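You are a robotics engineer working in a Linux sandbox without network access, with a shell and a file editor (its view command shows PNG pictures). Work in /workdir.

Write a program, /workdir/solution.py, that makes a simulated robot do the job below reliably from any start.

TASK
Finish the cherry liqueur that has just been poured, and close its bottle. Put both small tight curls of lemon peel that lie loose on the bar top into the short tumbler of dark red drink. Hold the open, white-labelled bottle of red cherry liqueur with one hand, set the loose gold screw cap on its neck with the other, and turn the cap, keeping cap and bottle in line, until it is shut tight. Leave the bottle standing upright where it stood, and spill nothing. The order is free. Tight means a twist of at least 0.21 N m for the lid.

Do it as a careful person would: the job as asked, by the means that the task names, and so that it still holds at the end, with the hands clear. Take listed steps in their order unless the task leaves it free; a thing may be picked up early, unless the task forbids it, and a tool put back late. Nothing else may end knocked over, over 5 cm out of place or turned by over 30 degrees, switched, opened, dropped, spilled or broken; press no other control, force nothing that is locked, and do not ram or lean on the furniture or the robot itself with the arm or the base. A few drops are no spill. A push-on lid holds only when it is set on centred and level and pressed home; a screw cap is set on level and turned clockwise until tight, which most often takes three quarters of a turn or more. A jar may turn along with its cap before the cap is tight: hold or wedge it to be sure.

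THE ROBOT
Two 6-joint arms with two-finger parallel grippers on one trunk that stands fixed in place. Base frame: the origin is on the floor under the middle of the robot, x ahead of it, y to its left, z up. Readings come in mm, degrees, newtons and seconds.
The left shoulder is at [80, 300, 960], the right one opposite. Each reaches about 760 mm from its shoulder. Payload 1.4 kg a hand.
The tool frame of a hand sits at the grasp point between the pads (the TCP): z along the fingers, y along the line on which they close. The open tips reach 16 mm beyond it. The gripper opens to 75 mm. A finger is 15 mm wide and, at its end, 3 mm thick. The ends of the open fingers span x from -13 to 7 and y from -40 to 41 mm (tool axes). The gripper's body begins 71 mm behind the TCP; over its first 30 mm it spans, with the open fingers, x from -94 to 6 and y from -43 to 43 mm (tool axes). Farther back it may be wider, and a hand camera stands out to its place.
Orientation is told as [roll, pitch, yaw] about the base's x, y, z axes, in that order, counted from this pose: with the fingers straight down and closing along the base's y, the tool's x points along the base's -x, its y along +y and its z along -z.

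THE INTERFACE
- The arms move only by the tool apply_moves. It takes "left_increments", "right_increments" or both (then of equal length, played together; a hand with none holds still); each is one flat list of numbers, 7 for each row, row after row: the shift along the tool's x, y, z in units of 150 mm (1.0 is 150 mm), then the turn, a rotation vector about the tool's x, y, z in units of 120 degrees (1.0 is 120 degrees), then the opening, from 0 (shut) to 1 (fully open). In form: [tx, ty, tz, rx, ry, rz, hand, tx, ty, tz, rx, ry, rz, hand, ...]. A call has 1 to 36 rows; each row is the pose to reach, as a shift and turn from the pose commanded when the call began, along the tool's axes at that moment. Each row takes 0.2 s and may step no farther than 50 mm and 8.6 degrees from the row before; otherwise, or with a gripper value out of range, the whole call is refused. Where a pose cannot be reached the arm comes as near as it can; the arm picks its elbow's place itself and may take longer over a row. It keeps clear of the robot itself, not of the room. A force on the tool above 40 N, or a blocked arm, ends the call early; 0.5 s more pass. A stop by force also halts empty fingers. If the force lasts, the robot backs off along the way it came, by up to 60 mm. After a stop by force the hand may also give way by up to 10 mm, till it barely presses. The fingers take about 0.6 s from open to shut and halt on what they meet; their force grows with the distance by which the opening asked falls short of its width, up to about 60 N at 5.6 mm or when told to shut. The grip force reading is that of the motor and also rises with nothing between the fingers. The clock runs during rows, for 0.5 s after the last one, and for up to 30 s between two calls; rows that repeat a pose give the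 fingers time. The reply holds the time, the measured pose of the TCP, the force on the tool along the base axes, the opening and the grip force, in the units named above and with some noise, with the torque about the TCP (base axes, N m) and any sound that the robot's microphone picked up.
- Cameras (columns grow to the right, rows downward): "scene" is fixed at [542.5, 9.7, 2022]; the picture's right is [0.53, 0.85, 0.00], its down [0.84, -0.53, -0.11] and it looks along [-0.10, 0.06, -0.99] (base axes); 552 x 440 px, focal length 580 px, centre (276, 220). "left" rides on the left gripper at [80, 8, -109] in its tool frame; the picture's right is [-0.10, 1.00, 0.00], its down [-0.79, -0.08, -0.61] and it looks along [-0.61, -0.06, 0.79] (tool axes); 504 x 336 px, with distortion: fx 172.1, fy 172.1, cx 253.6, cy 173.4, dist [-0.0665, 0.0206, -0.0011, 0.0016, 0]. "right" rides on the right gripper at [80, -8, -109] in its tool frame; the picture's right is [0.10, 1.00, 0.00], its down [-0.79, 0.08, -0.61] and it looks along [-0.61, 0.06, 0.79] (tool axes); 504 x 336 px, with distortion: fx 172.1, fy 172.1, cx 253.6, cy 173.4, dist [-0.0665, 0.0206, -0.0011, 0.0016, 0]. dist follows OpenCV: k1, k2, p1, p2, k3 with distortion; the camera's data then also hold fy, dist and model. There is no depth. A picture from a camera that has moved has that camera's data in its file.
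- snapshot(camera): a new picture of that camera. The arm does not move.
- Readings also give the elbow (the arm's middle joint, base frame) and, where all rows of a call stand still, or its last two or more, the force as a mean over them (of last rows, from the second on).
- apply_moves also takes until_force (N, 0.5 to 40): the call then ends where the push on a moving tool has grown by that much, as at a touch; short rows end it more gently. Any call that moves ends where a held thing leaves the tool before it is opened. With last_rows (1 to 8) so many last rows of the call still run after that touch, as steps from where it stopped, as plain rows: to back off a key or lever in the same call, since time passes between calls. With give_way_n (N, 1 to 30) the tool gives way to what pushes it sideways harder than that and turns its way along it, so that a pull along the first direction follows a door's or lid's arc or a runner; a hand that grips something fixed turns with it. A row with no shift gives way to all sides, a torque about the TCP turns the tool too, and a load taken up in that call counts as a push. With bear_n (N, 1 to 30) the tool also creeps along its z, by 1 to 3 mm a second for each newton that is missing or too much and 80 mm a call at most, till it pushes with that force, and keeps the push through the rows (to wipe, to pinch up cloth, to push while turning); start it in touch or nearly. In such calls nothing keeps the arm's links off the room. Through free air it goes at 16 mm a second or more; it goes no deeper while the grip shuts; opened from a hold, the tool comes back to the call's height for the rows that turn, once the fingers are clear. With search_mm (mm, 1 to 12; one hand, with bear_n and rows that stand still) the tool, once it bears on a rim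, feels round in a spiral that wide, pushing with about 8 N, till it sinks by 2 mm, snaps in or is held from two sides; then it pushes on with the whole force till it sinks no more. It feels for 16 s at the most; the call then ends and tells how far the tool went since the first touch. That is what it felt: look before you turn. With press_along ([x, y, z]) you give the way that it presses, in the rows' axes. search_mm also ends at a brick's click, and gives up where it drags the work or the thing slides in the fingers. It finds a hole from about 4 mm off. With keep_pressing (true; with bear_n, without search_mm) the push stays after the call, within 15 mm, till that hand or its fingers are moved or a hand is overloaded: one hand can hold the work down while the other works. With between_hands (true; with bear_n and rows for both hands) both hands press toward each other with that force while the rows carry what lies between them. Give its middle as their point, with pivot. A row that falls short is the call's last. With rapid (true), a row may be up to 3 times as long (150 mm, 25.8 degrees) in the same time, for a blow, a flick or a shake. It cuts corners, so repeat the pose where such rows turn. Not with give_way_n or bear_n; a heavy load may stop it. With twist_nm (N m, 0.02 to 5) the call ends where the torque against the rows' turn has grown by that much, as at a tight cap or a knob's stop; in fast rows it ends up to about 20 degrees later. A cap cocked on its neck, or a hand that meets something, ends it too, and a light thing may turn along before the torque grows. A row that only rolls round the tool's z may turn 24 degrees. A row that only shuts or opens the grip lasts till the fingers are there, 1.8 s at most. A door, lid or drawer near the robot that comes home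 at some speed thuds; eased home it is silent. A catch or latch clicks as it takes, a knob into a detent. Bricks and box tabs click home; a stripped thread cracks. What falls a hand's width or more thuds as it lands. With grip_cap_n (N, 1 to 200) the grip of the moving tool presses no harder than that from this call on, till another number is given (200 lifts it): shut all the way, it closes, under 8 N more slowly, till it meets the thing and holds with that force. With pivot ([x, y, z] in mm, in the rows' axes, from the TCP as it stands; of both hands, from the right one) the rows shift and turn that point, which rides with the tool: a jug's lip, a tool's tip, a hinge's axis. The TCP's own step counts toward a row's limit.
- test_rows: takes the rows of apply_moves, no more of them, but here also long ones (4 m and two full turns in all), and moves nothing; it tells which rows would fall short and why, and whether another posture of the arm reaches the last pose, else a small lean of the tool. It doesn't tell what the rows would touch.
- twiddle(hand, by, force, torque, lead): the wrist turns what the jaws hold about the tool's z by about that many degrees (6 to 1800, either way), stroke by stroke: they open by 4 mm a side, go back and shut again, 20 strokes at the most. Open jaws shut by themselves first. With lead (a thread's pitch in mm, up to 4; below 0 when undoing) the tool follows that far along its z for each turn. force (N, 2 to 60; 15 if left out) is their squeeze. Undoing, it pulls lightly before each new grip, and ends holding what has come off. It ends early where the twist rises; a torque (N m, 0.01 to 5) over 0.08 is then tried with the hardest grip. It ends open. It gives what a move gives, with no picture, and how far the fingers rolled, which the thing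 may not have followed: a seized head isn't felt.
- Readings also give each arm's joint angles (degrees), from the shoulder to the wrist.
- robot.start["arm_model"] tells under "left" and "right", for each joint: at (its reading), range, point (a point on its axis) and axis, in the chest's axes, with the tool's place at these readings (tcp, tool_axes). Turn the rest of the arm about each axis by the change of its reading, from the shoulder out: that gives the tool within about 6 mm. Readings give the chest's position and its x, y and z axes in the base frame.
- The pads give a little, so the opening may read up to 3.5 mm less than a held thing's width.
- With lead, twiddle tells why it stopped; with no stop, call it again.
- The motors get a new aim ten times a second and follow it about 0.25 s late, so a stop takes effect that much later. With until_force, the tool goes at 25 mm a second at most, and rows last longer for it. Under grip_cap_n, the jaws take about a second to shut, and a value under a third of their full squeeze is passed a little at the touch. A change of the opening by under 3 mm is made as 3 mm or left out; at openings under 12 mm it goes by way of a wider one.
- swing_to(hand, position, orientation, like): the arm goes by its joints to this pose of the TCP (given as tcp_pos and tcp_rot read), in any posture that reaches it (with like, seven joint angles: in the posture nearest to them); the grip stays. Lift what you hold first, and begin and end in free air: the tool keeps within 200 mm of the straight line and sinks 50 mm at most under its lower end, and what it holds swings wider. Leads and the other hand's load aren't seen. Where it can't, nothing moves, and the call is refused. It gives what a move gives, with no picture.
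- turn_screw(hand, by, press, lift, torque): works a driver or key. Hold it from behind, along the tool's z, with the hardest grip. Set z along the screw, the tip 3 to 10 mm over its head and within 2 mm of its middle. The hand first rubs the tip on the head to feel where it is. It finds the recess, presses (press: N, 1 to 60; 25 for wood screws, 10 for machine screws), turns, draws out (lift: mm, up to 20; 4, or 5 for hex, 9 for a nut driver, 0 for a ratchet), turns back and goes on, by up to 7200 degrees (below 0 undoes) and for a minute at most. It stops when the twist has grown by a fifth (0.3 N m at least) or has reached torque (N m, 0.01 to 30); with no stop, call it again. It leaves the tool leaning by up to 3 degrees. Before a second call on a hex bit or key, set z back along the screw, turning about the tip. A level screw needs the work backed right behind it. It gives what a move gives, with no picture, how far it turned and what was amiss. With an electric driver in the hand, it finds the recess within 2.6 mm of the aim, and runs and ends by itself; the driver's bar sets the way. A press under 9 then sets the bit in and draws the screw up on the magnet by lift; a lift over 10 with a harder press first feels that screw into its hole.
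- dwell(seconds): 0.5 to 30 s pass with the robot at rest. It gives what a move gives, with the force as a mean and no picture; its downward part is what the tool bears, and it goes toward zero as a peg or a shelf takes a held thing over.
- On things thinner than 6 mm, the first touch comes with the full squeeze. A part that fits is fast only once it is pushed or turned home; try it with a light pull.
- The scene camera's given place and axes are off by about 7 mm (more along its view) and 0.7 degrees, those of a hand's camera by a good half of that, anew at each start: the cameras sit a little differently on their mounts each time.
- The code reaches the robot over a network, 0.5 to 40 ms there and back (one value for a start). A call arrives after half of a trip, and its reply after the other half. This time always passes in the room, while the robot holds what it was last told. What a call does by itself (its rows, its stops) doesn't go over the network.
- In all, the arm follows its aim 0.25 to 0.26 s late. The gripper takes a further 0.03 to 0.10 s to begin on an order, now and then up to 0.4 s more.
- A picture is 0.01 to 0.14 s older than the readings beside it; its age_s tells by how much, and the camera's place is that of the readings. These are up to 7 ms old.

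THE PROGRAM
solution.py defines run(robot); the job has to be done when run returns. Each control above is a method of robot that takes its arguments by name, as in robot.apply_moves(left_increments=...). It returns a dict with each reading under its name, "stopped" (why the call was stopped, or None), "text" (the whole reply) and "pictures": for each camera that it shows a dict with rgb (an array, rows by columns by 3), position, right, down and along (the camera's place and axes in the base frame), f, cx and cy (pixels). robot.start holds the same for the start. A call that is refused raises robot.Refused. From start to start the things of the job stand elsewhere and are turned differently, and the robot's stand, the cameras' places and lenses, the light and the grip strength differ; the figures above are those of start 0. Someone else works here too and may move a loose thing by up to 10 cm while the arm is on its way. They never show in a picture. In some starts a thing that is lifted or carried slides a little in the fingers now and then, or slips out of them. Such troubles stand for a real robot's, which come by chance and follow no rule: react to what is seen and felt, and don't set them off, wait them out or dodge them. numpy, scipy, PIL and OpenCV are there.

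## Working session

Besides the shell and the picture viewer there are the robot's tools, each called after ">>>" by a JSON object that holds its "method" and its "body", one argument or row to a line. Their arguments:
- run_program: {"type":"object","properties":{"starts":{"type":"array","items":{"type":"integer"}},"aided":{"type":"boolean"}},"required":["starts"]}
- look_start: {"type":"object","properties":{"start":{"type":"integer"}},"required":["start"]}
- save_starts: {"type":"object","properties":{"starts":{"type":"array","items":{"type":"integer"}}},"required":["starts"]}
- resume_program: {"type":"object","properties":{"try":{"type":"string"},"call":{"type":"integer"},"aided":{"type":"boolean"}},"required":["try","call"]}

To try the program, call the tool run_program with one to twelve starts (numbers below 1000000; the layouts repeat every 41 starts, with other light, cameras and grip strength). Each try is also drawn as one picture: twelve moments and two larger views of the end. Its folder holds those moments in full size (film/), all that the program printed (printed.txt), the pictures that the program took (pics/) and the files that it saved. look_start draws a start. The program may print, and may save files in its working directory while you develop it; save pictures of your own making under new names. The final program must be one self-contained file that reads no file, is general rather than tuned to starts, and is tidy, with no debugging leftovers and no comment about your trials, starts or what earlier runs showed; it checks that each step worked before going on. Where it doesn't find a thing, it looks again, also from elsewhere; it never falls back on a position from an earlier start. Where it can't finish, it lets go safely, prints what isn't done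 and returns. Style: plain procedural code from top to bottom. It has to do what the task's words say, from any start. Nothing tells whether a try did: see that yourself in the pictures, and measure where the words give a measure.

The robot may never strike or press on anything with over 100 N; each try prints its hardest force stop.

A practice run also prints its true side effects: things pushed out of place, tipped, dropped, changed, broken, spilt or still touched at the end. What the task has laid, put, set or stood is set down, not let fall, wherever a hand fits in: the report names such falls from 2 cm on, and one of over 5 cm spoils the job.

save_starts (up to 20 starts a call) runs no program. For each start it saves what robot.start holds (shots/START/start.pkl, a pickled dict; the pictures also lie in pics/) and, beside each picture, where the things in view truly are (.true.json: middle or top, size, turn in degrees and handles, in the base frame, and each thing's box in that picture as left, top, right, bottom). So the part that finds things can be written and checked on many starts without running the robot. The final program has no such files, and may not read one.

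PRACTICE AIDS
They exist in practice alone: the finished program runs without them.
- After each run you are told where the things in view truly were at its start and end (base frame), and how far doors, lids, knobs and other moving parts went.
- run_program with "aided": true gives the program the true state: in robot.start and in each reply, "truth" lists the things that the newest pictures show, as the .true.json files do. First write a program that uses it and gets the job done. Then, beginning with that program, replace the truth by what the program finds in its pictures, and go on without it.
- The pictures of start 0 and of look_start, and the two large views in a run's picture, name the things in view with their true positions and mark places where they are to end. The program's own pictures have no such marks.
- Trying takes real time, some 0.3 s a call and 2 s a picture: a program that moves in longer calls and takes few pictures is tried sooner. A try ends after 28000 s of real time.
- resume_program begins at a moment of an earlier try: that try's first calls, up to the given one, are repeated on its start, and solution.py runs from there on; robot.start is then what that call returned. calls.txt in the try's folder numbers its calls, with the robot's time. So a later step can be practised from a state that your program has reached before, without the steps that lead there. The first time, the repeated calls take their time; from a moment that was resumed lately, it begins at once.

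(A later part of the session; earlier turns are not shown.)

View /workdir/pics/end_082.png

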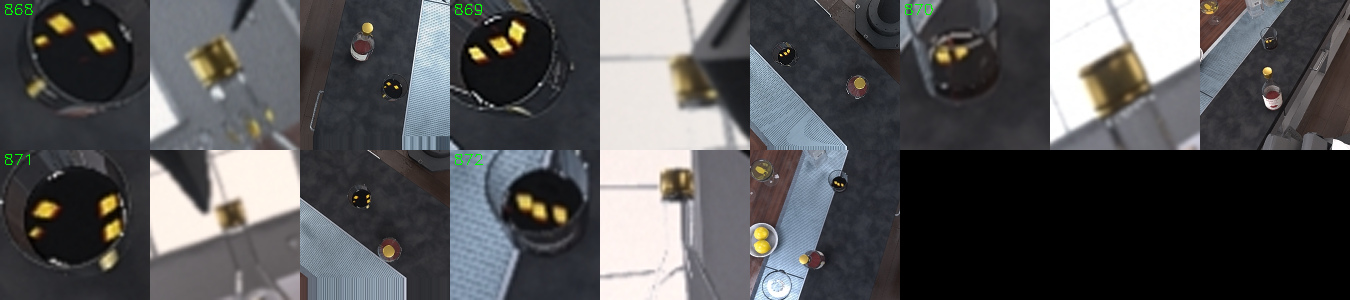

